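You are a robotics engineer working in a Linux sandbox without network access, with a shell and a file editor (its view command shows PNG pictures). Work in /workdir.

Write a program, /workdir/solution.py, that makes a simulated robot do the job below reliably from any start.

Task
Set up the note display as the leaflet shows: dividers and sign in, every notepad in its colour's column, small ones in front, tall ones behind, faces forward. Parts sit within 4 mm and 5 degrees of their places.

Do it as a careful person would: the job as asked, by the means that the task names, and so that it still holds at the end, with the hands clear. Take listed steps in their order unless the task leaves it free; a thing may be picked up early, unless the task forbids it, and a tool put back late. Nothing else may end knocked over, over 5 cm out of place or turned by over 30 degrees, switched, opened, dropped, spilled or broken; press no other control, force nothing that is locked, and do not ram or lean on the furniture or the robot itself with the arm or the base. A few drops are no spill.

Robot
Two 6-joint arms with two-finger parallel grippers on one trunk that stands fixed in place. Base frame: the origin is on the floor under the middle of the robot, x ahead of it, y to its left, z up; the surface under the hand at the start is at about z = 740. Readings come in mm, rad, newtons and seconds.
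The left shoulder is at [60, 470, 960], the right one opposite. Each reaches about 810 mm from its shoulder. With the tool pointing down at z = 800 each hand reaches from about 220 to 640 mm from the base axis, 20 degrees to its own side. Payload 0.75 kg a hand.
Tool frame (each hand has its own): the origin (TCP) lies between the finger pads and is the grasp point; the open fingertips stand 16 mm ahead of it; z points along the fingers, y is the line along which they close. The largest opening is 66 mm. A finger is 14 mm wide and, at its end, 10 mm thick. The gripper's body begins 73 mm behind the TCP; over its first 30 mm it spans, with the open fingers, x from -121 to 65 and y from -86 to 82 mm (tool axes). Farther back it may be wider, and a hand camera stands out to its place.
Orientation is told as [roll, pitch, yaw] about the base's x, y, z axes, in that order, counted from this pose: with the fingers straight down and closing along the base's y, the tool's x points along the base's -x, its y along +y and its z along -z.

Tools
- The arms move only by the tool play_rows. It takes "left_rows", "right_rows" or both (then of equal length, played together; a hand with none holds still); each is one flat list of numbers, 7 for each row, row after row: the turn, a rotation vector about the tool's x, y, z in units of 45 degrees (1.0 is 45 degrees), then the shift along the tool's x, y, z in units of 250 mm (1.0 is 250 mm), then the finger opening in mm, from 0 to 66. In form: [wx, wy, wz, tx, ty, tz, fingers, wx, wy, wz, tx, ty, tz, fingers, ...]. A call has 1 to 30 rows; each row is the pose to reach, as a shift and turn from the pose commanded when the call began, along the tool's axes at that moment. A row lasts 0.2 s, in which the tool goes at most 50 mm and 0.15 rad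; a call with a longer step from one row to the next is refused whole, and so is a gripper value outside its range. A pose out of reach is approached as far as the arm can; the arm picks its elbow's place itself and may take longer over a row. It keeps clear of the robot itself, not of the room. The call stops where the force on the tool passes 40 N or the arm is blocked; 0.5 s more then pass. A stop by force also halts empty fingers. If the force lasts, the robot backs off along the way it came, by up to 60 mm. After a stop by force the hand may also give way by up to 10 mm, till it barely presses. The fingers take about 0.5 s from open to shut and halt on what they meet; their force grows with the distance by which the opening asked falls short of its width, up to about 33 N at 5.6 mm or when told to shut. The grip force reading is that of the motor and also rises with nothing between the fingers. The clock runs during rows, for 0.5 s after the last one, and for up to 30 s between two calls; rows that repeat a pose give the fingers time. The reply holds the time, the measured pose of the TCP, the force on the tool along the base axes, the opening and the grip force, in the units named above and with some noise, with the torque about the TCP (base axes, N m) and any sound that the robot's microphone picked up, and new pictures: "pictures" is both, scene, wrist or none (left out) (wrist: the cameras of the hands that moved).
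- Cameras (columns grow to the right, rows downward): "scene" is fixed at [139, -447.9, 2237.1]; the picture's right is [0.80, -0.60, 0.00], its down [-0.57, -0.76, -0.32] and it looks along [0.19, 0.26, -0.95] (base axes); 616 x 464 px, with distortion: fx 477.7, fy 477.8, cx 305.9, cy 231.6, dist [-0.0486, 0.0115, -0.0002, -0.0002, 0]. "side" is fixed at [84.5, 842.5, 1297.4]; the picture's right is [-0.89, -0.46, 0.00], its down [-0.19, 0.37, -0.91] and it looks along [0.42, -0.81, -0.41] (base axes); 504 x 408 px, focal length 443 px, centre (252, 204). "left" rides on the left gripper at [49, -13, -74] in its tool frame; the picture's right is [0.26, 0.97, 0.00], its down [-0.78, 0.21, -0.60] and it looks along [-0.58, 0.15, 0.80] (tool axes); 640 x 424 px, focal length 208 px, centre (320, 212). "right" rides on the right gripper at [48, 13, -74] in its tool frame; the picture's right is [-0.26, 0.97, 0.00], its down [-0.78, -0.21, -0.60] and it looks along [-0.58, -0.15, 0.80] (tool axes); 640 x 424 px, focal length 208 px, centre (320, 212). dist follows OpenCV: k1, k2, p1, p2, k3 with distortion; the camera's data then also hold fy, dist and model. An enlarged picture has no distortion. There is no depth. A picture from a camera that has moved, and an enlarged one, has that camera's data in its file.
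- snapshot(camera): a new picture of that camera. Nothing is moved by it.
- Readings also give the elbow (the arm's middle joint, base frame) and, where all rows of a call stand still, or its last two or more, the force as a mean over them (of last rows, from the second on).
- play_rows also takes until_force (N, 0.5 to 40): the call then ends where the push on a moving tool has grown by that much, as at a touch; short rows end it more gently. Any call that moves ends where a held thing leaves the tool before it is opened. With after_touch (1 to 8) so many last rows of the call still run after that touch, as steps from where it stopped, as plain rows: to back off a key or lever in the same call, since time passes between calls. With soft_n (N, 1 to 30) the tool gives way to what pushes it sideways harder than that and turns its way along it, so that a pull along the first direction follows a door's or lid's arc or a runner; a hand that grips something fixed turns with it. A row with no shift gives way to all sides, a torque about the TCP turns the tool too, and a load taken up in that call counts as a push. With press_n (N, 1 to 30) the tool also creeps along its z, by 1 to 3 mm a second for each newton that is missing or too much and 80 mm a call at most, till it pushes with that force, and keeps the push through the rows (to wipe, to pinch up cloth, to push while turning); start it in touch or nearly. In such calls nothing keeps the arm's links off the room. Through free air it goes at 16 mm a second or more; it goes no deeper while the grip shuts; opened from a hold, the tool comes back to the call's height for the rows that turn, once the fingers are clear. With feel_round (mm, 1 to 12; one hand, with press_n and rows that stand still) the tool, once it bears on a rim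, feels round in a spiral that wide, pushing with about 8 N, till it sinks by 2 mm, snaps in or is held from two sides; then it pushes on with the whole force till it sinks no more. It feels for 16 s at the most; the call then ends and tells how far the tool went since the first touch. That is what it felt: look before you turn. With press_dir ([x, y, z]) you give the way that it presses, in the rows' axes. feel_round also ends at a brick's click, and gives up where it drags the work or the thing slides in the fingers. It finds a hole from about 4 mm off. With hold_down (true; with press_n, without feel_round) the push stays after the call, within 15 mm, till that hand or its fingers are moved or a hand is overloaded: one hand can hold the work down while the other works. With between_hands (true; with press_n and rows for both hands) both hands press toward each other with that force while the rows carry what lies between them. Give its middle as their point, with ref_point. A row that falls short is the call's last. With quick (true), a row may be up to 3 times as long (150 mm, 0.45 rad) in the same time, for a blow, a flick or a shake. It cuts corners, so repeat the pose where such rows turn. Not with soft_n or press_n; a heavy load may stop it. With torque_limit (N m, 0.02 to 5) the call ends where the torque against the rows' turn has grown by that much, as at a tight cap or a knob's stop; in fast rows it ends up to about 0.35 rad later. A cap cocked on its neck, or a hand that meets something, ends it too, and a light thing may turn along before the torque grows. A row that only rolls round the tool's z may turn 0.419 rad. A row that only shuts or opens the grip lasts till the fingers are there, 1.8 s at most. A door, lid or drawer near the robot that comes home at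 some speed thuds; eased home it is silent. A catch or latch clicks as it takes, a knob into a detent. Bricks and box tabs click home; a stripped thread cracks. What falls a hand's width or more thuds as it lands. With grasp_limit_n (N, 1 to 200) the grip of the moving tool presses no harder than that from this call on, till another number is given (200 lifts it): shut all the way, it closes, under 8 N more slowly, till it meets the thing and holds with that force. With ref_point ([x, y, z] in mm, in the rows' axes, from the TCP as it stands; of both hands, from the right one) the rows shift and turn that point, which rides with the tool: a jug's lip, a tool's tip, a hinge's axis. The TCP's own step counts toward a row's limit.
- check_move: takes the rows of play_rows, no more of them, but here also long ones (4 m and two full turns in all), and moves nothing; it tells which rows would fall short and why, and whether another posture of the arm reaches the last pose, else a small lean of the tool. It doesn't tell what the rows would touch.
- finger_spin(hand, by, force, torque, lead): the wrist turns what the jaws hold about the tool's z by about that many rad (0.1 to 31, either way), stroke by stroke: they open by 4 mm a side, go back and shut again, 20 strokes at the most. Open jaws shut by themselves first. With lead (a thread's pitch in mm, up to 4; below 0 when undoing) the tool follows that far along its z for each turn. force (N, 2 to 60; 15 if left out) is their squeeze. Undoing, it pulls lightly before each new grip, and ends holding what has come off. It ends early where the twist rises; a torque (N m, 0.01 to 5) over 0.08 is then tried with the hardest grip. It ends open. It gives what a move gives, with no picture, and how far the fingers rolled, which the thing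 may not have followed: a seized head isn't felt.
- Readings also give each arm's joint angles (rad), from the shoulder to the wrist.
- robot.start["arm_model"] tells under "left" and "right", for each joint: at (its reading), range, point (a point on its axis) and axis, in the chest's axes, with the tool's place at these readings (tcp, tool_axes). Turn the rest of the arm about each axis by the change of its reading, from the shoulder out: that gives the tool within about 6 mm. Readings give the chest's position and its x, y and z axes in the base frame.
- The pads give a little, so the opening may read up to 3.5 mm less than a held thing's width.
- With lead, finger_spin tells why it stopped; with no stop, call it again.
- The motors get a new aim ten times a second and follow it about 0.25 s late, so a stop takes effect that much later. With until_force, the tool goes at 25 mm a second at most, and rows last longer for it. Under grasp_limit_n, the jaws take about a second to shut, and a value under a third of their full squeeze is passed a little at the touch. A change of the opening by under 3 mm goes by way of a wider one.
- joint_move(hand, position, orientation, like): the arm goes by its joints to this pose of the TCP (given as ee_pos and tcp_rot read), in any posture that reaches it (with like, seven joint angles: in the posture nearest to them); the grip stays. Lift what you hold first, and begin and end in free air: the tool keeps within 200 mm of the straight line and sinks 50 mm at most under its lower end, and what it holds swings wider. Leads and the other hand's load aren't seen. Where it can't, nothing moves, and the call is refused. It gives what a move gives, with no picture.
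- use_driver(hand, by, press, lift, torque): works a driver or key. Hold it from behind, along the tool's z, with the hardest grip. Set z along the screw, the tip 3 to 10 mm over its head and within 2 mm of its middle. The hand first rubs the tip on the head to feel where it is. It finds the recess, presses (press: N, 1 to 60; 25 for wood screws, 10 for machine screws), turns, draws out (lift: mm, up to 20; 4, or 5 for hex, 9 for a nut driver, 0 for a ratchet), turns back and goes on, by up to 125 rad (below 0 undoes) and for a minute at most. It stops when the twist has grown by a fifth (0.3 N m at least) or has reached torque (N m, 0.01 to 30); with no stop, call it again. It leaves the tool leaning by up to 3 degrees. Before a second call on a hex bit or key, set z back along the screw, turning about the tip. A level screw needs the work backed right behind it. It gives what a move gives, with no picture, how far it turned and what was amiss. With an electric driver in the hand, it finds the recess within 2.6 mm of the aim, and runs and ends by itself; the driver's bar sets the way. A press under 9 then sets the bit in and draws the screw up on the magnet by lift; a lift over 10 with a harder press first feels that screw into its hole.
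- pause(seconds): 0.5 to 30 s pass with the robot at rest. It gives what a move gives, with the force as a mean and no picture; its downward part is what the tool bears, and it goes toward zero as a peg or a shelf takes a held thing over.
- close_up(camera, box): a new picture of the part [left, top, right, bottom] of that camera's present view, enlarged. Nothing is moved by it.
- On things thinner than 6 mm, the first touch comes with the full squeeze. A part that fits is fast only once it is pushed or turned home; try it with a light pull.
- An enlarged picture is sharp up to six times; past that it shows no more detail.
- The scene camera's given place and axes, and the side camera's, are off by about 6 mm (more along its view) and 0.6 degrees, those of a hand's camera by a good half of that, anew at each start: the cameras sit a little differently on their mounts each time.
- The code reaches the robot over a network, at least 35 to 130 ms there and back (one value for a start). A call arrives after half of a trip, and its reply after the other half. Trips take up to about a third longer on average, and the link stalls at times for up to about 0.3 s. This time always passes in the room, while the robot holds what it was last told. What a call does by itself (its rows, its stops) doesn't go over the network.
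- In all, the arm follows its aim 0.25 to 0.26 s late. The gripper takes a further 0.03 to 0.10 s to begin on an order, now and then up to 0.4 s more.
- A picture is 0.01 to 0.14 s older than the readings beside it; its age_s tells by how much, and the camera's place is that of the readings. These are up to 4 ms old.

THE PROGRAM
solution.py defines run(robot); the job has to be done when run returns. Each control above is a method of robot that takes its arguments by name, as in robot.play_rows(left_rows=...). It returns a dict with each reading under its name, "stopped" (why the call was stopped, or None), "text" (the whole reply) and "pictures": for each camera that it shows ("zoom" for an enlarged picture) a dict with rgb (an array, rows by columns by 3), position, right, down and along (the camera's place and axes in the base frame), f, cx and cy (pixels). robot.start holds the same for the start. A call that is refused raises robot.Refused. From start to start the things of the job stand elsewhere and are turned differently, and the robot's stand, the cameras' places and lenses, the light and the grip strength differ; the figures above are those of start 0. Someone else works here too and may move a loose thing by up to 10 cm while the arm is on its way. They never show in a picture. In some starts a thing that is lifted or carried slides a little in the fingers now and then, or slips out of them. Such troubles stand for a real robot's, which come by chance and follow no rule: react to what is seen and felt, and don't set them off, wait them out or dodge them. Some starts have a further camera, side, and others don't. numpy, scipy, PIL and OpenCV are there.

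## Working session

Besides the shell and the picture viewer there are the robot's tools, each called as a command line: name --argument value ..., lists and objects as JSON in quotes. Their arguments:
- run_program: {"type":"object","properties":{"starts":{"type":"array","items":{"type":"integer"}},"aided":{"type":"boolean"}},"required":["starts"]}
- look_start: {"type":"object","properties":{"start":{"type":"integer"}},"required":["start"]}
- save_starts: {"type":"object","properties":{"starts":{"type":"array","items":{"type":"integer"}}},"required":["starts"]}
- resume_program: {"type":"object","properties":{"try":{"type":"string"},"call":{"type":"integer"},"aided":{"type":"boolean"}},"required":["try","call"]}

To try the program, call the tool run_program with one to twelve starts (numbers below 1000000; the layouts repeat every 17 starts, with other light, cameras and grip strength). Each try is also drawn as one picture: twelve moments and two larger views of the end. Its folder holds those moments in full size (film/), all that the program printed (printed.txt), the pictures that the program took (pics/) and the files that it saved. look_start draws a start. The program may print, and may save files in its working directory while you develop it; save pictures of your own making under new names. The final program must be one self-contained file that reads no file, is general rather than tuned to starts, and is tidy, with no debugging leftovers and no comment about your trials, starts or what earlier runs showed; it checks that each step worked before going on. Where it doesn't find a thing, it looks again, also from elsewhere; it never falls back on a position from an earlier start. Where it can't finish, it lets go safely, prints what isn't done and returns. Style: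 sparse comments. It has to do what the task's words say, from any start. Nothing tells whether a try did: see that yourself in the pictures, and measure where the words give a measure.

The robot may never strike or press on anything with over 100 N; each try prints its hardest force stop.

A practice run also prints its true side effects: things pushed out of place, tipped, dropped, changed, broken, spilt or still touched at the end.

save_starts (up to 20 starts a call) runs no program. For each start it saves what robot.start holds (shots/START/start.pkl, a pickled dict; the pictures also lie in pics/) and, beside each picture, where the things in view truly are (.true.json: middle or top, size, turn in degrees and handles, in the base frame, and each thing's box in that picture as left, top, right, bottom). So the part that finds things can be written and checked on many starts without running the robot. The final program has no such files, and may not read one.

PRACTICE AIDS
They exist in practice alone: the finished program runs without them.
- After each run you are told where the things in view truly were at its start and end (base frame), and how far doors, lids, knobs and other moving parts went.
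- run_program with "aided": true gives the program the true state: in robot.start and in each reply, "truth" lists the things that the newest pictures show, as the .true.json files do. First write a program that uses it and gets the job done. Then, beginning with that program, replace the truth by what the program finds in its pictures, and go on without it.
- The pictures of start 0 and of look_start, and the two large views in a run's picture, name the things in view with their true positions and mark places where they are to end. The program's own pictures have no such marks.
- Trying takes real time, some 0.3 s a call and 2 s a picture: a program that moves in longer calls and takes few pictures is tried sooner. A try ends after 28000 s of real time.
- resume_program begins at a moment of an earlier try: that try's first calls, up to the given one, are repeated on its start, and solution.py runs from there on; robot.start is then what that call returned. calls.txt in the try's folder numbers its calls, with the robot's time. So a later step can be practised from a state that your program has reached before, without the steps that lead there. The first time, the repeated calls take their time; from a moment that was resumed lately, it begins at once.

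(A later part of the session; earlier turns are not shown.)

run_program --starts '[76,78,79,81,84,85,87,88,89,90,91,92]'

```text
start 76: the program ran to its end; ended at 1255 s after 1258 calls; force stops 0; side effects: none; picture: runs/053_start76/film.png
truly, at the start (base frame, mm): small bagged notepad middle [349.0, 182.0, 784.0], turned -91.0 degrees; small bagged notepad middle [389.0, 181.0, 784.0], turned -91.0 degrees; square bagged notepad middle [429.0, 181.0, 796.0], turned -91.0 degrees; square bagged notepad middle [469.0, 181.0, 796.0], turned -91.0 degrees; tall bagged notepad middle [509.0, 180.0, 812.0], turned -91.0 degrees; tall bagged notepad middle [549.0, 180.0, 812.0], turned -91.0 degrees; small bagged notepad middle [405.0, -335.0, 784.0], turned -94.0 degrees; small bagged notepad middle [445.0, -338.0, 784.0], turned -94.0 degrees; square bagged notepad middle [485.0, -341.0, 796.0], turned -94.0 degrees; square bagged notepad middle [525.0, -344.0, 796.0], turned -94.0 degrees; tall bagged notepad middle [565.0, -347.0, 812.0], turned -94.0 degrees; tall bagged notepad middle [605.0, -350.0, 812.0], turned -94.0 degrees; display divider middle [522.0, -451.0, 805.0], turned -86.0 degrees; display divider middle [524.0, -481.0, 805.0], turned -86.0 degrees; display divider middle [526.0, -511.0, 805.0], turned -86.0 degrees; header sign middle [478.0, 323.0, 788.0], turned 4.0 degrees
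truly, at the end (base frame, mm): small bagged notepad middle [474.0, -222.0, 788.0], turned -90.0 degrees; small bagged notepad middle [476.0, -47.0, 788.0], turned -90.0 degrees; square bagged notepad middle [516.0, -133.0, 820.0], turned -90.0 degrees; square bagged notepad middle [516.0, 41.0, 820.0], turned -90.0 degrees; tall bagged notepad middle [556.0, -44.0, 856.0], turned -90.0 degrees; tall bagged notepad middle [556.0, -223.0, 856.0], turned -90.0 degrees; small bagged notepad middle [475.0, 42.0, 788.0], turned -90.0 degrees; small bagged notepad middle [476.0, -134.0, 788.0], turned -90.0 degrees; square bagged notepad middle [517.0, -220.0, 820.0], turned -90.0 degrees; square bagged notepad middle [516.0, -46.0, 820.0], turned -90.0 degrees; tall bagged notepad middle [555.0, -133.0, 856.0], turned -90.0 degrees; tall bagged notepad middle [554.0, 42.0, 856.0], turned -90.0 degrees; display divider middle [524.0, -1.0, 809.0], turned -90.0 degrees; display divider middle [524.0, -90.0, 809.0], turned -90.0 degrees; display divider middle [524.0, -178.0, 809.0], turned -90.0 degrees; header sign middle [603.0, -90.0, 937.0], turned -90.0 degrees

start 78: the program ran to its end; ended at 1137 s after 1077 calls; force stops 0; side effects: none; picture: runs/053_start78/film.png
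truly, at the start (base frame, mm): small bagged notepad middle [316.0, 106.0, 784.0], turned -90.0 degrees; small bagged notepad middle [356.0, 106.0, 784.0], turned -90.0 degrees; square bagged notepad middle [396.0, 106.0, 796.0], turned -90.0 degrees; square bagged notepad middle [436.0, 107.0, 796.0], turned -90.0 degrees; tall bagged notepad middle [476.0, 107.0, 812.0], turned -90.0 degrees; tall bagged notepad middle [516.0, 107.0, 812.0], turned -90.0 degrees; small bagged notepad middle [318.0, -391.0, 784.0], turned -95.0 degrees; small bagged notepad middle [358.0, -394.0, 784.0], turned -95.0 degrees; square bagged notepad middle [398.0, -397.0, 796.0], turned -95.0 degrees; square bagged notepad middle [438.0, -401.0, 796.0], turned -95.0 degrees; tall bagged notepad middle [478.0, -404.0, 812.0], turned -95.0 degrees; tall bagged notepad middle [518.0, -407.0, 812.0], turned -95.0 degrees; display divider middle [354.0, -514.0, 805.0], turned -88.0 degrees; display divider middle [355.0, -544.0, 805.0], turned -88.0 degrees; display divider middle [356.0, -574.0, 805.0], turned -88.0 degrees; header sign middle [435.0, 268.0, 788.0], turned -4.0 degrees
truly, at the end (base frame, mm): small bagged notepad middle [425.0, -272.0, 788.0], turned -90.0 degrees; small bagged notepad middle [426.0, -96.0, 788.0], turned -90.0 degrees; square bagged notepad middle [466.0, -185.0, 820.0], turned -90.0 degrees; square bagged notepad middle [466.0, -9.0, 820.0], turned -90.0 degrees; tall bagged notepad middle [506.0, -95.0, 856.0], turned -90.0 degrees; tall bagged notepad middle [506.0, -273.0, 856.0], turned -90.0 degrees; small bagged notepad middle [426.0, -9.0, 788.0], turned -90.0 degrees; small bagged notepad middle [424.0, -184.0, 788.0], turned -90.0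 degrees; square bagged notepad middle [464.0, -272.0, 820.0], turned -91.0 degrees; square bagged notepad middle [466.0, -94.0, 820.0], turned -90.0 degrees; tall bagged notepad middle [504.0, -182.0, 856.0], turned -90.0 degrees; tall bagged notepad middle [506.0, -8.0, 856.0], turned -90.0 degrees; display divider middle [475.0, -52.0, 809.0], turned -90.0 degrees; display divider middle [474.0, -140.0, 809.0], turned -90.0 degrees; display divider middle [475.0, -228.0, 809.0], turned -90.0 degrees; header sign middle [553.0, -140.0, 937.0], turned -90.0 degrees

start 79: the program ran to its end; ended at 1285 s after 1201 calls; force stops 0; side effects: none; picture: runs/053_start79/film.png
truly, at the start (base frame, mm): small bagged notepad middle [362.0, 154.0, 784.0], turned -86.0 degrees; small bagged notepad middle [401.0, 156.0, 784.0], turned -86.0 degrees; square bagged notepad middle [441.0, 159.0, 796.0], turned -86.0 degrees; square bagged notepad middle [481.0, 161.0, 796.0], turned -86.0 degrees; tall bagged notepad middle [521.0, 164.0, 812.0], turned -86.0 degrees; tall bagged notepad middle [561.0, 166.0, 812.0], turned -86.0 degrees; small bagged notepad middle [403.0, -347.0, 784.0], turned -87.0 degrees; small bagged notepad middle [443.0, -345.0, 784.0], turned -87.0 degrees; square bagged notepad middle [483.0, -343.0, 796.0], turned -87.0 degrees; square bagged notepad middle [522.0, -341.0, 796.0], turned -87.0 degrees; tall bagged notepad middle [562.0, -339.0, 812.0], turned -87.0 degrees; tall bagged notepad middle [602.0, -337.0, 812.0], turned -87.0 degrees; display divider middle [435.0, -479.0, 805.0], turned -127.0 degrees; display divider middle [416.0, -502.0, 805.0], turned -127.0 degrees; display divider middle [398.0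, -526.0, 805.0], turned -127.0 degrees; header sign middle [499.0, 274.0, 788.0], turned 2.0 degrees
truly, at the end (base frame, mm): small bagged notepad middle [474.0, -223.0, 788.0], turned -90.0 degrees; small bagged notepad middle [476.0, -48.0, 788.0], turned -90.0 degrees; square bagged notepad middle [516.0, -134.0, 820.0], turned -90.0 degrees; square bagged notepad middle [515.0, 42.0, 820.0], turned -90.0 degrees; tall bagged notepad middle [556.0, -45.0, 856.0], turned -90.0 degrees; tall bagged notepad middle [555.0, -221.0, 856.0], turned -90.0 degrees; small bagged notepad middle [474.0, 42.0, 788.0], turned -90.0 degrees; small bagged notepad middle [475.0, -134.0, 788.0], turned -91.0 degrees; square bagged notepad middle [515.0, -223.0, 820.0], turned -90.0 degrees; square bagged notepad middle [516.0, -46.0, 820.0], turned -90.0 degrees; tall bagged notepad middle [554.0, -134.0, 856.0], turned -90.0 degrees; tall bagged notepad middle [554.0, 42.0, 856.0], turned -90.0 degrees; display divider middle [523.0, -2.0, 809.0], turned -90.0 degrees; display divider middle [524.0, -90.0, 809.0], turned -90.0 degrees; display divider middle [525.0, -178.0, 809.0], turned -90.0 degrees; header sign middle [602.0, -90.0, 937.0], turned -90.0 degrees

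start 81: the program ran to its end; ended at 1062 s after 1100 calls; force stops 0; side effects: none; picture: runs/053_start81/film.png
truly, at the start (base frame, mm): small bagged notepad middle [313.0, 121.0, 784.0], turned -93.0 degrees; small bagged notepad middle [353.0, 119.0, 784.0], turned -93.0 degrees; square bagged notepad middle [393.0, 117.0, 796.0], turned -93.0 degrees; square bagged notepad middle [433.0, 115.0, 796.0], turned -93.0 degrees; tall bagged notepad middle [473.0, 113.0, 812.0], turned -93.0 degrees; tall bagged notepad middle [513.0, 111.0, 812.0], turned -93.0 degrees; small bagged notepad middle [348.0, -392.0, 784.0], turned -93.0 degrees; small bagged notepad middle [388.0, -394.0, 784.0], turned -93.0 degrees; square bagged notepad middle [428.0, -396.0, 796.0], turned -93.0 degrees; square bagged notepad middle [468.0, -398.0, 796.0], turned -93.0 degrees; tall bagged notepad middle [508.0, -401.0, 812.0], turned -93.0 degrees; tall bagged notepad middle [548.0, -403.0, 812.0], turned -93.0 degrees; display divider middle [487.0, -497.0, 805.0], turned -87.0 degrees; display divider middle [489.0, -527.0, 805.0], turned -87.0 degrees; display divider middle [490.0, -557.0, 805.0], turned -87.0 degrees; header sign middle [487.0, 251.0, 788.0], turned 11.0 degrees
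truly, at the end (base frame, mm): small bagged notepad middle [426.0, -271.0, 788.0], turned -90.0 degrees; small bagged notepad middle [426.0, -96.0, 788.0], turned -90.0 degrees; square bagged notepad middle [466.0, -183.0, 820.0], turned -90.0 degrees; square bagged notepad middle [466.0, -10.0, 820.0], turned -90.0 degrees; tall bagged notepad middle [506.0, -95.0, 856.0], turned -90.0 degrees; tall bagged notepad middle [506.0, -272.0, 856.0], turned -90.0 degrees; small bagged notepad middle [426.0, -8.0, 788.0], turned -90.0 degrees; small bagged notepad middle [425.0, -185.0, 788.0], turned -90.0 degrees; square bagged notepad middle [464.0, -273.0, 820.0], turned -90.0 degrees; square bagged notepad middle [466.0, -95.0, 820.0], turned -90.0 degrees; tall bagged notepad middle [504.0, -182.0, 856.0], turned -90.0 degrees; tall bagged notepad middle [505.0, -9.0, 856.0], turned -90.0 degrees; display divider middle [474.0, -52.0, 809.0], turned -90.0 degrees; display divider middle [474.0, -140.0, 809.0], turned -90.0 degrees; display divider middle [474.0, -228.0, 809.0], turned -90.0 degrees; header sign middle [555.0, -140.0, 937.0], turned -90.0 degrees

start 84: the program ran to its end; ended at 1286 s after 1262 calls; force stops 0; side effects: none; picture: runs/053_start84/film.png
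truly, at the start (base frame, mm): small bagged notepad middle [375.0, 177.0, 784.0], turned -89.0 degrees; small bagged notepad middle [415.0, 178.0, 784.0], turned -89.0 degrees; square bagged notepad middle [455.0, 179.0, 796.0], turned -89.0 degrees; square bagged notepad middle [495.0, 179.0, 796.0], turned -89.0 degrees; tall bagged notepad middle [535.0, 180.0, 812.0], turned -89.0 degrees; tall bagged notepad middle [575.0, 181.0, 812.0], turned -89.0 degrees; small bagged notepad middle [368.0, -356.0, 784.0], turned -86.0 degrees; small bagged notepad middle [407.0, -353.0, 784.0], turned -86.0 degrees; square bagged notepad middle [447.0, -350.0, 796.0], turned -86.0 degrees; square bagged notepad middle [487.0, -347.0, 796.0], turned -86.0 degrees; tall bagged notepad middle [527.0, -345.0, 812.0], turned -86.0 degrees; tall bagged notepad middle [567.0, -342.0, 812.0], turned -86.0 degrees; display divider middle [612.0, -496.0, 805.0], turned -128.0 degrees; display divider middle [594.0, -520.0, 805.0], turned -128.0 degrees; display divider middle [575.0, -544.0, 805.0], turned -128.0 degrees; header sign middle [504.0, 328.0, 788.0], turned 9.0 degrees
truly, at the end (base frame, mm): small bagged notepad middle [475.0, -222.0, 788.0], turned -91.0 degrees; small bagged notepad middle [477.0, -47.0, 788.0], turned -90.0 degrees; square bagged notepad middle [516.0, -133.0, 820.0], turned -90.0 degrees; square bagged notepad middle [516.0, 42.0, 820.0], turned -90.0 degrees; tall bagged notepad middle [554.0, -46.0, 856.0], turned -90.0 degrees; tall bagged notepad middle [556.0, -221.0, 856.0], turned -90.0 degrees; small bagged notepad middle [475.0, 43.0, 788.0], turned -89.0 degrees; small bagged notepad middle [476.0, -133.0, 788.0], turned -90.0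 degrees; square bagged notepad middle [516.0, -221.0, 820.0], turned -90.0 degrees; square bagged notepad middle [515.0, -47.0, 820.0], turned -90.0 degrees; tall bagged notepad middle [556.0, -134.0, 856.0], turned -90.0 degrees; tall bagged notepad middle [554.0, 43.0, 856.0], turned -90.0 degrees; display divider middle [525.0, -2.0, 809.0], turned -90.0 degrees; display divider middle [525.0, -89.0, 809.0], turned -90.0 degrees; display divider middle [524.0, -178.0, 809.0], turned -90.0 degrees; header sign middle [604.0, -91.0, 937.0], turned -90.0 degrees

start 85: the program ran to its end; ended at 1421 s after 1416 calls; force stops 0; side effects: none; picture: runs/053_start85/film.png
truly, at the start (base frame, mm): small bagged notepad middle [330.0, 160.0, 784.0], turned -90.0 degrees; small bagged notepad middle [370.0, 160.0, 784.0], turned -90.0 degrees; square bagged notepad middle [410.0, 160.0, 796.0], turned -90.0 degrees; square bagged notepad middle [450.0, 160.0, 796.0], turned -90.0 degrees; tall bagged notepad middle [490.0, 160.0, 812.0], turned -90.0 degrees; tall bagged notepad middle [530.0, 160.0, 812.0], turned -90.0 degrees; small bagged notepad middle [385.0, -340.0, 784.0], turned -90.0 degrees; small bagged notepad middle [425.0, -340.0, 784.0], turned -90.0 degrees; square bagged notepad middle [465.0, -340.0, 796.0], turned -90.0 degrees; square bagged notepad middle [505.0, -340.0, 796.0], turned -90.0 degrees; tall bagged notepad middle [545.0, -340.0, 812.0], turned -90.0 degrees; tall bagged notepad middle [585.0, -340.0, 812.0], turned -90.0 degrees; display divider middle [463.0, -468.0, 805.0], turned -89.0 degrees; display divider middle [464.0, -498.0, 805.0], turned -89.0 degrees; display divider middle [465.0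, -528.0, 805.0], turned -89.0 degrees; header sign middle [480.0, 282.0, 788.0], turned -14.0 degrees
truly, at the end (base frame, mm): small bagged notepad middle [475.0, -223.0, 788.0], turned -90.0 degrees; small bagged notepad middle [477.0, -46.0, 788.0], turned -90.0 degrees; square bagged notepad middle [515.0, -136.0, 820.0], turned -90.0 degrees; square bagged notepad middle [515.0, 43.0, 820.0], turned -90.0 degrees; tall bagged notepad middle [556.0, -47.0, 856.0], turned -90.0 degrees; tall bagged notepad middle [556.0, -223.0, 856.0], turned -91.0 degrees; small bagged notepad middle [476.0, 41.0, 788.0], turned -91.0 degrees; small bagged notepad middle [476.0, -133.0, 788.0], turned -90.0 degrees; square bagged notepad middle [516.0, -221.0, 820.0], turned -90.0 degrees; square bagged notepad middle [517.0, -46.0, 820.0], turned -90.0 degrees; tall bagged notepad middle [554.0, -135.0, 856.0], turned -90.0 degrees; tall bagged notepad middle [555.0, 43.0, 856.0], turned -90.0 degrees; display divider middle [524.0, -3.0, 809.0], turned -90.0 degrees; display divider middle [525.0, -90.0, 809.0], turned -90.0 degrees; display divider middle [525.0, -178.0, 809.0], turned -90.0 degrees; header sign middle [603.0, -91.0, 937.0], turned -90.0 degrees

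start 87: the program ran to its end; ended at 1141 s after 1141 calls; force stops 0; side effects: none; picture: runs/053_start87/film.png
truly, at the start (base frame, mm): small bagged notepad middle [374.0, 72.0, 784.0], turned -89.0 degrees; small bagged notepad middle [414.0, 73.0, 784.0], turned -89.0 degrees; square bagged notepad middle [454.0, 74.0, 796.0], turned -89.0 degrees; square bagged notepad middle [494.0, 75.0, 796.0], turned -89.0 degrees; tall bagged notepad middle [534.0, 76.0, 812.0], turned -89.0 degrees; tall bagged notepad middle [574.0, 77.0, 812.0], turned -89.0 degrees; small bagged notepad middle [382.0, -445.0, 784.0], turned -90.0 degrees; small bagged notepad middle [422.0, -445.0, 784.0], turned -90.0 degrees; square bagged notepad middle [462.0, -445.0, 796.0], turned -90.0 degrees; square bagged notepad middle [502.0, -445.0, 796.0], turned -90.0 degrees; tall bagged notepad middle [542.0, -444.0, 812.0], turned -90.0 degrees; tall bagged notepad middle [582.0, -444.0, 812.0], turned -90.0 degrees; display divider middle [348.0, -553.0, 805.0], turned -81.0 degrees; display divider middle [352.0, -582.0, 805.0], turned -81.0 degrees; display divider middle [357.0, -612.0, 805.0], turned -81.0 degrees; header sign middle [464.0, 225.0, 788.0], turned -27.0 degrees
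truly, at the end (base frame, mm): small bagged notepad middle [426.0, -323.0, 788.0], turned -90.0 degrees; small bagged notepad middle [426.0, -146.0, 788.0], turned -90.0 degrees; square bagged notepad middle [466.0, -233.0, 820.0], turned -90.0 degrees; square bagged notepad middle [464.0, -57.0, 820.0], turned -90.0 degrees; tall bagged notepad middle [506.0, -145.0, 856.0], turned -91.0 degrees; tall bagged notepad middle [505.0, -323.0, 856.0], turned -90.0 degrees; small bagged notepad middle [426.0, -57.0, 788.0], turned -90.0 degrees; small bagged notepad middle [426.0, -234.0, 788.0], turned -90.0 degrees; square bagged notepad middle [466.0, -321.0, 820.0], turned -90.0 degrees; square bagged notepad middle [465.0, -146.0, 820.0], turned -90.0 degrees; tall bagged notepad middle [504.0, -233.0, 856.0], turned -90.0 degrees; tall bagged notepad middle [505.0, -58.0, 856.0], turned -90.0 degrees; display divider middle [474.0, -102.0, 809.0], turned -90.0 degrees; display divider middle [473.0, -190.0, 809.0], turned -90.0 degrees; display divider middle [474.0, -278.0, 809.0], turned -90.0 degrees; header sign middle [552.0, -191.0, 937.0], turned -90.0 degrees

start 88: the program ran to its end; ended at 1202 s after 1218 calls; force stops 0; side effects: none; picture: runs/053_start88/film.png
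truly, at the start (base frame, mm): small bagged notepad middle [396.0, 185.0, 784.0], turned -96.0 degrees; small bagged notepad middle [436.0, 181.0, 784.0], turned -96.0 degrees; square bagged notepad middle [475.0, 176.0, 796.0], turned -96.0 degrees; square bagged notepad middle [515.0, 172.0, 796.0], turned -96.0 degrees; tall bagged notepad middle [555.0, 167.0, 812.0], turned -96.0 degrees; tall bagged notepad middle [595.0, 163.0, 812.0], turned -96.0 degrees; small bagged notepad middle [379.0, -353.0, 784.0], turned -90.0 degrees; small bagged notepad middle [419.0, -353.0, 784.0], turned -90.0 degrees; square bagged notepad middle [459.0, -353.0, 796.0], turned -90.0 degrees; square bagged notepad middle [499.0, -353.0, 796.0], turned -90.0 degrees; tall bagged notepad middle [539.0, -352.0, 812.0], turned -90.0 degrees; tall bagged notepad middle [579.0, -352.0, 812.0], turned -90.0 degrees; display divider middle [581.0, -489.0, 805.0], turned -125.0 degrees; display divider middle [564.0, -514.0, 805.0], turned -125.0 degrees; display divider middle [546.0, -538.0, 805.0], turned -125.0 degrees; header sign middle [490.0, 284.0, 788.0], turned -3.0 degrees
truly, at the end (base frame, mm): small bagged notepad middle [474.0, -223.0, 788.0], turned -90.0 degrees; small bagged notepad middle [476.0, -48.0, 788.0], turned -90.0 degrees; square bagged notepad middle [516.0, -133.0, 820.0], turned -90.0 degrees; square bagged notepad middle [515.0, 43.0, 820.0], turned -89.0 degrees; tall bagged notepad middle [554.0, -46.0, 856.0], turned -90.0 degrees; tall bagged notepad middle [556.0, -222.0, 856.0], turned -90.0 degrees; small bagged notepad middle [476.0, 42.0, 788.0], turned -90.0 degrees; small bagged notepad middle [475.0, -135.0, 788.0], turned -90.0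 degrees; square bagged notepad middle [516.0, -221.0, 820.0], turned -90.0 degrees; square bagged notepad middle [516.0, -45.0, 820.0], turned -90.0 degrees; tall bagged notepad middle [554.0, -135.0, 856.0], turned -90.0 degrees; tall bagged notepad middle [554.0, 42.0, 856.0], turned -90.0 degrees; display divider middle [525.0, -2.0, 809.0], turned -90.0 degrees; display divider middle [524.0, -90.0, 809.0], turned -90.0 degrees; display divider middle [524.0, -178.0, 809.0], turned -90.0 degrees; header sign middle [603.0, -90.0, 937.0], turned -90.0 degrees

start 89: the program ran to its end; ended at 1083 s after 1083 calls; force stops 0; side effects: none; picture: runs/053_start89/film.png
truly, at the start (base frame, mm): small bagged notepad middle [313.0, 175.0, 784.0], turned -91.0 degrees; small bagged notepad middle [353.0, 174.0, 784.0], turned -91.0 degrees; square bagged notepad middle [393.0, 173.0, 796.0], turned -91.0 degrees; square bagged notepad middle [433.0, 172.0, 796.0], turned -91.0 degrees; tall bagged notepad middle [473.0, 171.0, 812.0], turned -91.0 degrees; tall bagged notepad middle [513.0, 170.0, 812.0], turned -91.0 degrees; small bagged notepad middle [314.0, -357.0, 784.0], turned -84.0 degrees; small bagged notepad middle [354.0, -353.0, 784.0], turned -84.0 degrees; square bagged notepad middle [394.0, -349.0, 796.0], turned -84.0 degrees; square bagged notepad middle [434.0, -345.0, 796.0], turned -84.0 degrees; tall bagged notepad middle [474.0, -341.0, 812.0], turned -84.0 degrees; tall bagged notepad middle [513.0, -336.0, 812.0], turned -84.0 degrees; display divider middle [469.0, -482.0, 805.0], turned -63.0 degrees; display divider middle [483.0, -509.0, 805.0], turned -63.0 degrees; display divider middle [497.0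, -535.0, 805.0], turned -63.0 degrees; header sign middle [373.0, 290.0, 788.0], turned 2.0 degrees
truly, at the end (base frame, mm): small bagged notepad middle [426.0, -221.0, 788.0], turned -90.0 degrees; small bagged notepad middle [426.0, -45.0, 788.0], turned -90.0 degrees; square bagged notepad middle [465.0, -134.0, 820.0], turned -90.0 degrees; square bagged notepad middle [466.0, 42.0, 820.0], turned -90.0 degrees; tall bagged notepad middle [505.0, -45.0, 856.0], turned -89.0 degrees; tall bagged notepad middle [505.0, -222.0, 856.0], turned -90.0 degrees; small bagged notepad middle [426.0, 43.0, 788.0], turned -90.0 degrees; small bagged notepad middle [426.0, -133.0, 788.0], turned -90.0 degrees; square bagged notepad middle [466.0, -222.0, 820.0], turned -90.0 degrees; square bagged notepad middle [466.0, -46.0, 820.0], turned -90.0 degrees; tall bagged notepad middle [505.0, -133.0, 856.0], turned -90.0 degrees; tall bagged notepad middle [505.0, 41.0, 856.0], turned -91.0 degrees; display divider middle [475.0, -2.0, 809.0], turned -90.0 degrees; display divider middle [475.0, -90.0, 809.0], turned -90.0 degrees; display divider middle [475.0, -178.0, 809.0], turned -90.0 degrees; header sign middle [553.0, -91.0, 937.0], turned -90.0 degrees

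start 90: the program ran to its end; ended at 1202 s after 1103 calls; force stops 0; side effects: none; picture: runs/053_start90/film.png
truly, at the start (base frame, mm): small bagged notepad middle [279.0, 129.0, 784.0], turned -89.0 degrees; small bagged notepad middle [319.0, 130.0, 784.0], turned -89.0 degrees; square bagged notepad middle [359.0, 131.0, 796.0], turned -89.0 degrees; square bagged notepad middle [399.0, 131.0, 796.0], turned -89.0 degrees; tall bagged notepad middle [439.0, 132.0, 812.0], turned -89.0 degrees; tall bagged notepad middle [479.0, 132.0, 812.0], turned -89.0 degrees; small bagged notepad middle [299.0, -403.0, 784.0], turned -87.0 degrees; small bagged notepad middle [339.0, -401.0, 784.0], turned -87.0 degrees; square bagged notepad middle [378.0, -399.0, 796.0], turned -87.0 degrees; square bagged notepad middle [418.0, -397.0, 796.0], turned -87.0 degrees; tall bagged notepad middle [458.0, -396.0, 812.0], turned -87.0 degrees; tall bagged notepad middle [498.0, -394.0, 812.0], turned -87.0 degrees; display divider middle [446.0, -534.0, 805.0], turned -99.0 degrees; display divider middle [441.0, -564.0, 805.0], turned -99.0 degrees; display divider middle [437.0, -594.0, 805.0], turned -99.0 degrees; header sign middle [378.0, 242.0, 788.0], turned 1.0 degrees
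truly, at the end (base frame, mm): small bagged notepad middle [374.0, -272.0, 788.0], turned -90.0 degrees; small bagged notepad middle [376.0, -96.0, 788.0], turned -90.0 degrees; square bagged notepad middle [416.0, -183.0, 820.0], turned -90.0 degrees; square bagged notepad middle [416.0, -9.0, 820.0], turned -90.0 degrees; tall bagged notepad middle [456.0, -96.0, 856.0], turned -90.0 degrees; tall bagged notepad middle [456.0, -273.0, 856.0], turned -91.0 degrees; small bagged notepad middle [376.0, -7.0, 788.0], turned -90.0 degrees; small bagged notepad middle [375.0, -185.0, 788.0], turned -90.0 degrees; square bagged notepad middle [415.0, -271.0, 820.0], turned -90.0 degrees; square bagged notepad middle [416.0, -95.0, 820.0], turned -90.0 degrees; tall bagged notepad middle [455.0, -185.0, 856.0], turned -90.0 degrees; tall bagged notepad middle [454.0, -6.0, 856.0], turned -90.0 degrees; display divider middle [425.0, -52.0, 809.0], turned -90.0 degrees; display divider middle [423.0, -140.0, 809.0], turned -90.0 degrees; display divider middle [425.0, -228.0, 809.0], turned -90.0 degrees; header sign middle [502.0, -141.0, 937.0], turned -90.0 degrees

start 91: the program ran to its end; ended at 1200 s after 1219 calls; force stops 0; side effects: none; picture: runs/053_start91/film.png
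truly, at the start (base frame, mm): small bagged notepad middle [385.0, 159.0, 784.0], turned -85.0 degrees; small bagged notepad middle [424.0, 162.0, 784.0], turned -85.0 degrees; square bagged notepad middle [464.0, 166.0, 796.0], turned -85.0 degrees; square bagged notepad middle [504.0, 169.0, 796.0], turned -85.0 degrees; tall bagged notepad middle [544.0, 173.0, 812.0], turned -85.0 degrees; tall bagged notepad middle [584.0, 176.0, 812.0], turned -85.0 degrees; small bagged notepad middle [363.0, -338.0, 784.0], turned -89.0 degrees; small bagged notepad middle [403.0, -338.0, 784.0], turned -89.0 degrees; square bagged notepad middle [443.0, -337.0, 796.0], turned -89.0 degrees; square bagged notepad middle [483.0, -336.0, 796.0], turned -89.0 degrees; tall bagged notepad middle [523.0, -336.0, 812.0], turned -89.0 degrees; tall bagged notepad middle [563.0, -335.0, 812.0], turned -89.0 degrees; display divider middle [602.0, -476.0, 805.0], turned -101.0 degrees; display divider middle [597.0, -505.0, 805.0], turned -101.0 degrees; display divider middle [591.0, -535.0, 805.0], turned -101.0 degrees; header sign middle [511.0, 326.0, 788.0], turned 7.0 degrees
truly, at the end (base frame, mm): small bagged notepad middle [475.0, -223.0, 788.0], turned -90.0 degrees; small bagged notepad middle [476.0, -46.0, 788.0], turned -90.0 degrees; square bagged notepad middle [516.0, -132.0, 820.0], turned -90.0 degrees; square bagged notepad middle [514.0, 41.0, 820.0], turned -90.0 degrees; tall bagged notepad middle [556.0, -44.0, 856.0], turned -90.0 degrees; tall bagged notepad middle [556.0, -222.0, 856.0], turned -90.0 degrees; small bagged notepad middle [475.0, 43.0, 788.0], turned -90.0 degrees; small bagged notepad middle [476.0, -132.0, 788.0], turned -90.0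 degrees; square bagged notepad middle [515.0, -222.0, 820.0], turned -90.0 degrees; square bagged notepad middle [515.0, -46.0, 820.0], turned -90.0 degrees; tall bagged notepad middle [554.0, -135.0, 856.0], turned -90.0 degrees; tall bagged notepad middle [554.0, 42.0, 856.0], turned -90.0 degrees; display divider middle [524.0, -2.0, 809.0], turned -90.0 degrees; display divider middle [524.0, -89.0, 809.0], turned -90.0 degrees; display divider middle [525.0, -178.0, 809.0], turned -90.0 degrees; header sign middle [604.0, -90.0, 937.0], turned -90.0 degrees

start 92: the program ran to its end; ended at 1124 s after 1097 calls; force stops 0; side effects: none; picture: runs/053_start92/film.png
truly, at the start (base frame, mm): small bagged notepad middle [306.0, 172.0, 784.0], turned -95.0 degrees; small bagged notepad middle [346.0, 169.0, 784.0], turned -95.0 degrees; square bagged notepad middle [386.0, 166.0, 796.0], turned -95.0 degrees; square bagged notepad middle [426.0, 162.0, 796.0], turned -95.0 degrees; tall bagged notepad middle [466.0, 159.0, 812.0], turned -95.0 degrees; tall bagged notepad middle [506.0, 156.0, 812.0], turned -95.0 degrees; small bagged notepad middle [369.0, -348.0, 784.0], turned -87.0 degrees; small bagged notepad middle [409.0, -346.0, 784.0], turned -87.0 degrees; square bagged notepad middle [449.0, -345.0, 796.0], turned -87.0 degrees; square bagged notepad middle [489.0, -343.0, 796.0], turned -87.0 degrees; tall bagged notepad middle [529.0, -341.0, 812.0], turned -87.0 degrees; tall bagged notepad middle [569.0, -339.0, 812.0], turned -87.0 degrees; display divider middle [385.0, -450.0, 805.0], turned -84.0 degrees; display divider middle [388.0, -480.0, 805.0], turned -84.0 degrees; display divider middle [391.0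, -509.0, 805.0], turned -84.0 degrees; header sign middle [394.0, 318.0, 788.0], turned 12.0 degrees
truly, at the end (base frame, mm): small bagged notepad middle [376.0, -221.0, 788.0], turned -90.0 degrees; small bagged notepad middle [376.0, -44.0, 788.0], turned -90.0 degrees; square bagged notepad middle [416.0, -133.0, 820.0], turned -90.0 degrees; square bagged notepad middle [415.0, 42.0, 820.0], turned -90.0 degrees; tall bagged notepad middle [456.0, -45.0, 856.0], turned -90.0 degrees; tall bagged notepad middle [455.0, -221.0, 856.0], turned -90.0 degrees; small bagged notepad middle [376.0, 42.0, 788.0], turned -90.0 degrees; small bagged notepad middle [375.0, -133.0, 788.0], turned -90.0 degrees; square bagged notepad middle [415.0, -220.0, 820.0], turned -90.0 degrees; square bagged notepad middle [416.0, -45.0, 820.0], turned -90.0 degrees; tall bagged notepad middle [454.0, -132.0, 856.0], turned -90.0 degrees; tall bagged notepad middle [456.0, 42.0, 856.0], turned -90.0 degrees; display divider middle [425.0, -2.0, 809.0], turned -90.0 degrees; display divider middle [424.0, -90.0, 809.0], turned -90.0 degrees; display divider middle [424.0, -178.0, 809.0], turned -90.0 degrees; header sign middle [503.0, -90.0, 937.0], turned -90.0 degrees
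```

```bash
cd /workdir; md5sum solution.py final_v2.py; for d in runs/053_start*; do echo "$d: $(ls $d/pics | grep scene | grep png | tr '\n' ' ') calls=$(wc -l < $d/calls.txt) printed=$(wc -c < $d/printed.txt)"; done
```

```text
b71e6d3896eba36dd5e009a4e97740d5  solution.py
b71e6d3896eba36dd5e009a4e97740d5  final_v2.py
runs/053_start76: 000_scene.png 003_scene.png 030_scene.png 798_scene.png  calls=1258 printed=0
runs/053_start78: 000_scene.png 003_scene.png 030_scene.png  calls=1077 printed=0
runs/053_start79: 000_scene.png 003_scene.png 030_scene.png  calls=1201 printed=0
runs/053_start81: 000_scene.png 003_scene.png 030_scene.png  calls=1100 printed=0
runs/053_start84: 000_scene.png 003_scene.png 030_scene.png  calls=1262 printed=0
runs/053_start85: 000_scene.png 003_scene.png 030_scene.png  calls=1416 printed=0
runs/053_start87: 000_scene.png 003_scene.png 030_scene.png  calls=1141 printed=0
runs/053_start88: 000_scene.png 003_scene.png 030_scene.png  calls=1218 printed=0
runs/053_start89: 000_scene.png 003_scene.png 030_scene.png  calls=1083 printed=0
runs/053_start90: 000_scene.png 003_scene.png 035_scene.png  calls=1103 printed=0
runs/053_start91: 000_scene.png 003_scene.png 030_scene.png  calls=1219 printed=0
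runs/053_start92: 000_scene.png 003_scene.png 030_scene.png  calls=1097 printed=0
```

```bash
cd /workdir; ls runs/053_start89; wc -l solution.py; grep -n "open(\|pickle\|imwrite\|truth\|np.load\|np.save" solution.py; grep -n "#" solution.py | head -60
```

```text
calls.txt
film
film.png
pics
printed.txt
solution.py
2234 solution.py
15:# ---------------------------------------------------------------- poses
94:# ---------------------------------------------------------------- solids
180:# ---------------------------------------------------------------- the things
181:# A part's frame: origin in the middle of its lower edge, x through it (its face looks along -x), z up.
187:# The top of the paper, and x and z of the header card's lower and upper edge.
190:# The heights above its place at which a part's lower edge meets the first and the last rim on its way down.
192:# The turns that leave a part's main plate as it is.
196:# The sides of the display on which the racks are looked for: ranges of x and y from its middle, and turns.
244:# What a finger touches with is thicker at the tip than what the camera sees of it.
249:# The table top, the wall and the leaflet, in the display's frame.
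263:# ---------------------------------------------------------------- pictures
629:# ---------------------------------------------------------------- looking for a part that fell
765:# ---------------------------------------------------------------- the arms' joints
865:# ---------------------------------------------------------------- moving the arms
1045:                # A row that falls short ends the call, and leaves the command unknown.
1150:# ---------------------------------------------------------------- the table and what stands on it
1469:# ---------------------------------------------------------------- choosing the grasps
1786:# ---------------------------------------------------------------- the job
1921:        # A thin part may lean in its slot, and is drawn out as it leans.
```

```bash
cd /workdir; sed -n 770,830p runs/053_start76/calls.txt | cut -c1-200; ls runs/053_start76/pics | grep png | awk -F_ '$1>=770 && $1<=840' | tr '\n' ' '; grep -n "\"scene\"" solution.py
```

```text
770 748.7 s close_up
771 755.1 s play_rows
772 755.2 s snapshot
773 755.3 s close_up
774 756.6 s play_rows
775 757.8 s play_rows
776 758.6 s play_rows
777 759.8 s play_rows
778 760.9 s play_rows
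779 761.0 s snapshot
780 761.3 s close_up
781 762.6 s play_rows
782 763.4 s play_rows
783 764.8 s play_rows
784 766.6 s play_rows
785 766.7 s snapshot
786 766.8 s close_up
787 770.7 s play_rows
788 776.6 s play_rows
789 776.7 s snapshot
790 776.9 s snapshot
791 777.1 s close_up
792 777.3 s snapshot
793 777.5 s close_up
794 786.0 s play_rows
795 786.1 s snapshot
796 786.2 s close_up
797 786.3 s snapshot
798 786.5 s close_up
799 788.0 s play_rows
800 788.1 s snapshot
801 788.2 s close_up
802 788.4 s snapshot
803 788.5 s close_up
804 790.0 s play_rows
805 791.1 s play_rows
806 791.9 s play_rows
807 792.9 s play_rows
808 794.1 s play_rows
809 795.9 s play_rows
810 798.9 s play_rows
811 800.9 s play_rows
812 806.7 s play_rows
813 806.7 s snapshot
814 807.0 s snapshot
815 807.1 s close_up
816 807.3 s snapshot
817 807.5 s close_up
818 809.7 s play_rows
819 809.8 s snapshot
820 809.9 s close_up
821 810.0 s snapshot
822 810.2 s close_up
823 811.7 s play_rows
824 812.4 s play_rows
825 813.2 s play_rows
826 814.4 s play_rows
827 816.0 s play_rows
828 816.8 s play_rows
829 817.5 s play_rows
830 817.6 s snapshot
776_left.png 777_zoom.png 783_right.png 784_left.png 785_zoom.png 786_right.png 787_zoom.png 788_left.png 789_zoom.png 790_right.png 791_zoom.png 792_left.png 793_zoom.png 794_right.png 795_zoom.png 798_scene.png 799_zoom.png 800_zoom.png 801_zoom.png 803_right.png 804_right.png 805_zoom.png 807_right.png 808_right.png 809_zoom.png 812_left.png 813_left.png 814_zoom.png 817_left.png 818_left.png 819_zoom.png 821_left.png 822_zoom.png 828_left.png 829_zoom.png 835_left.png 836_zoom.png 839_right.png 840_left.png 
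```

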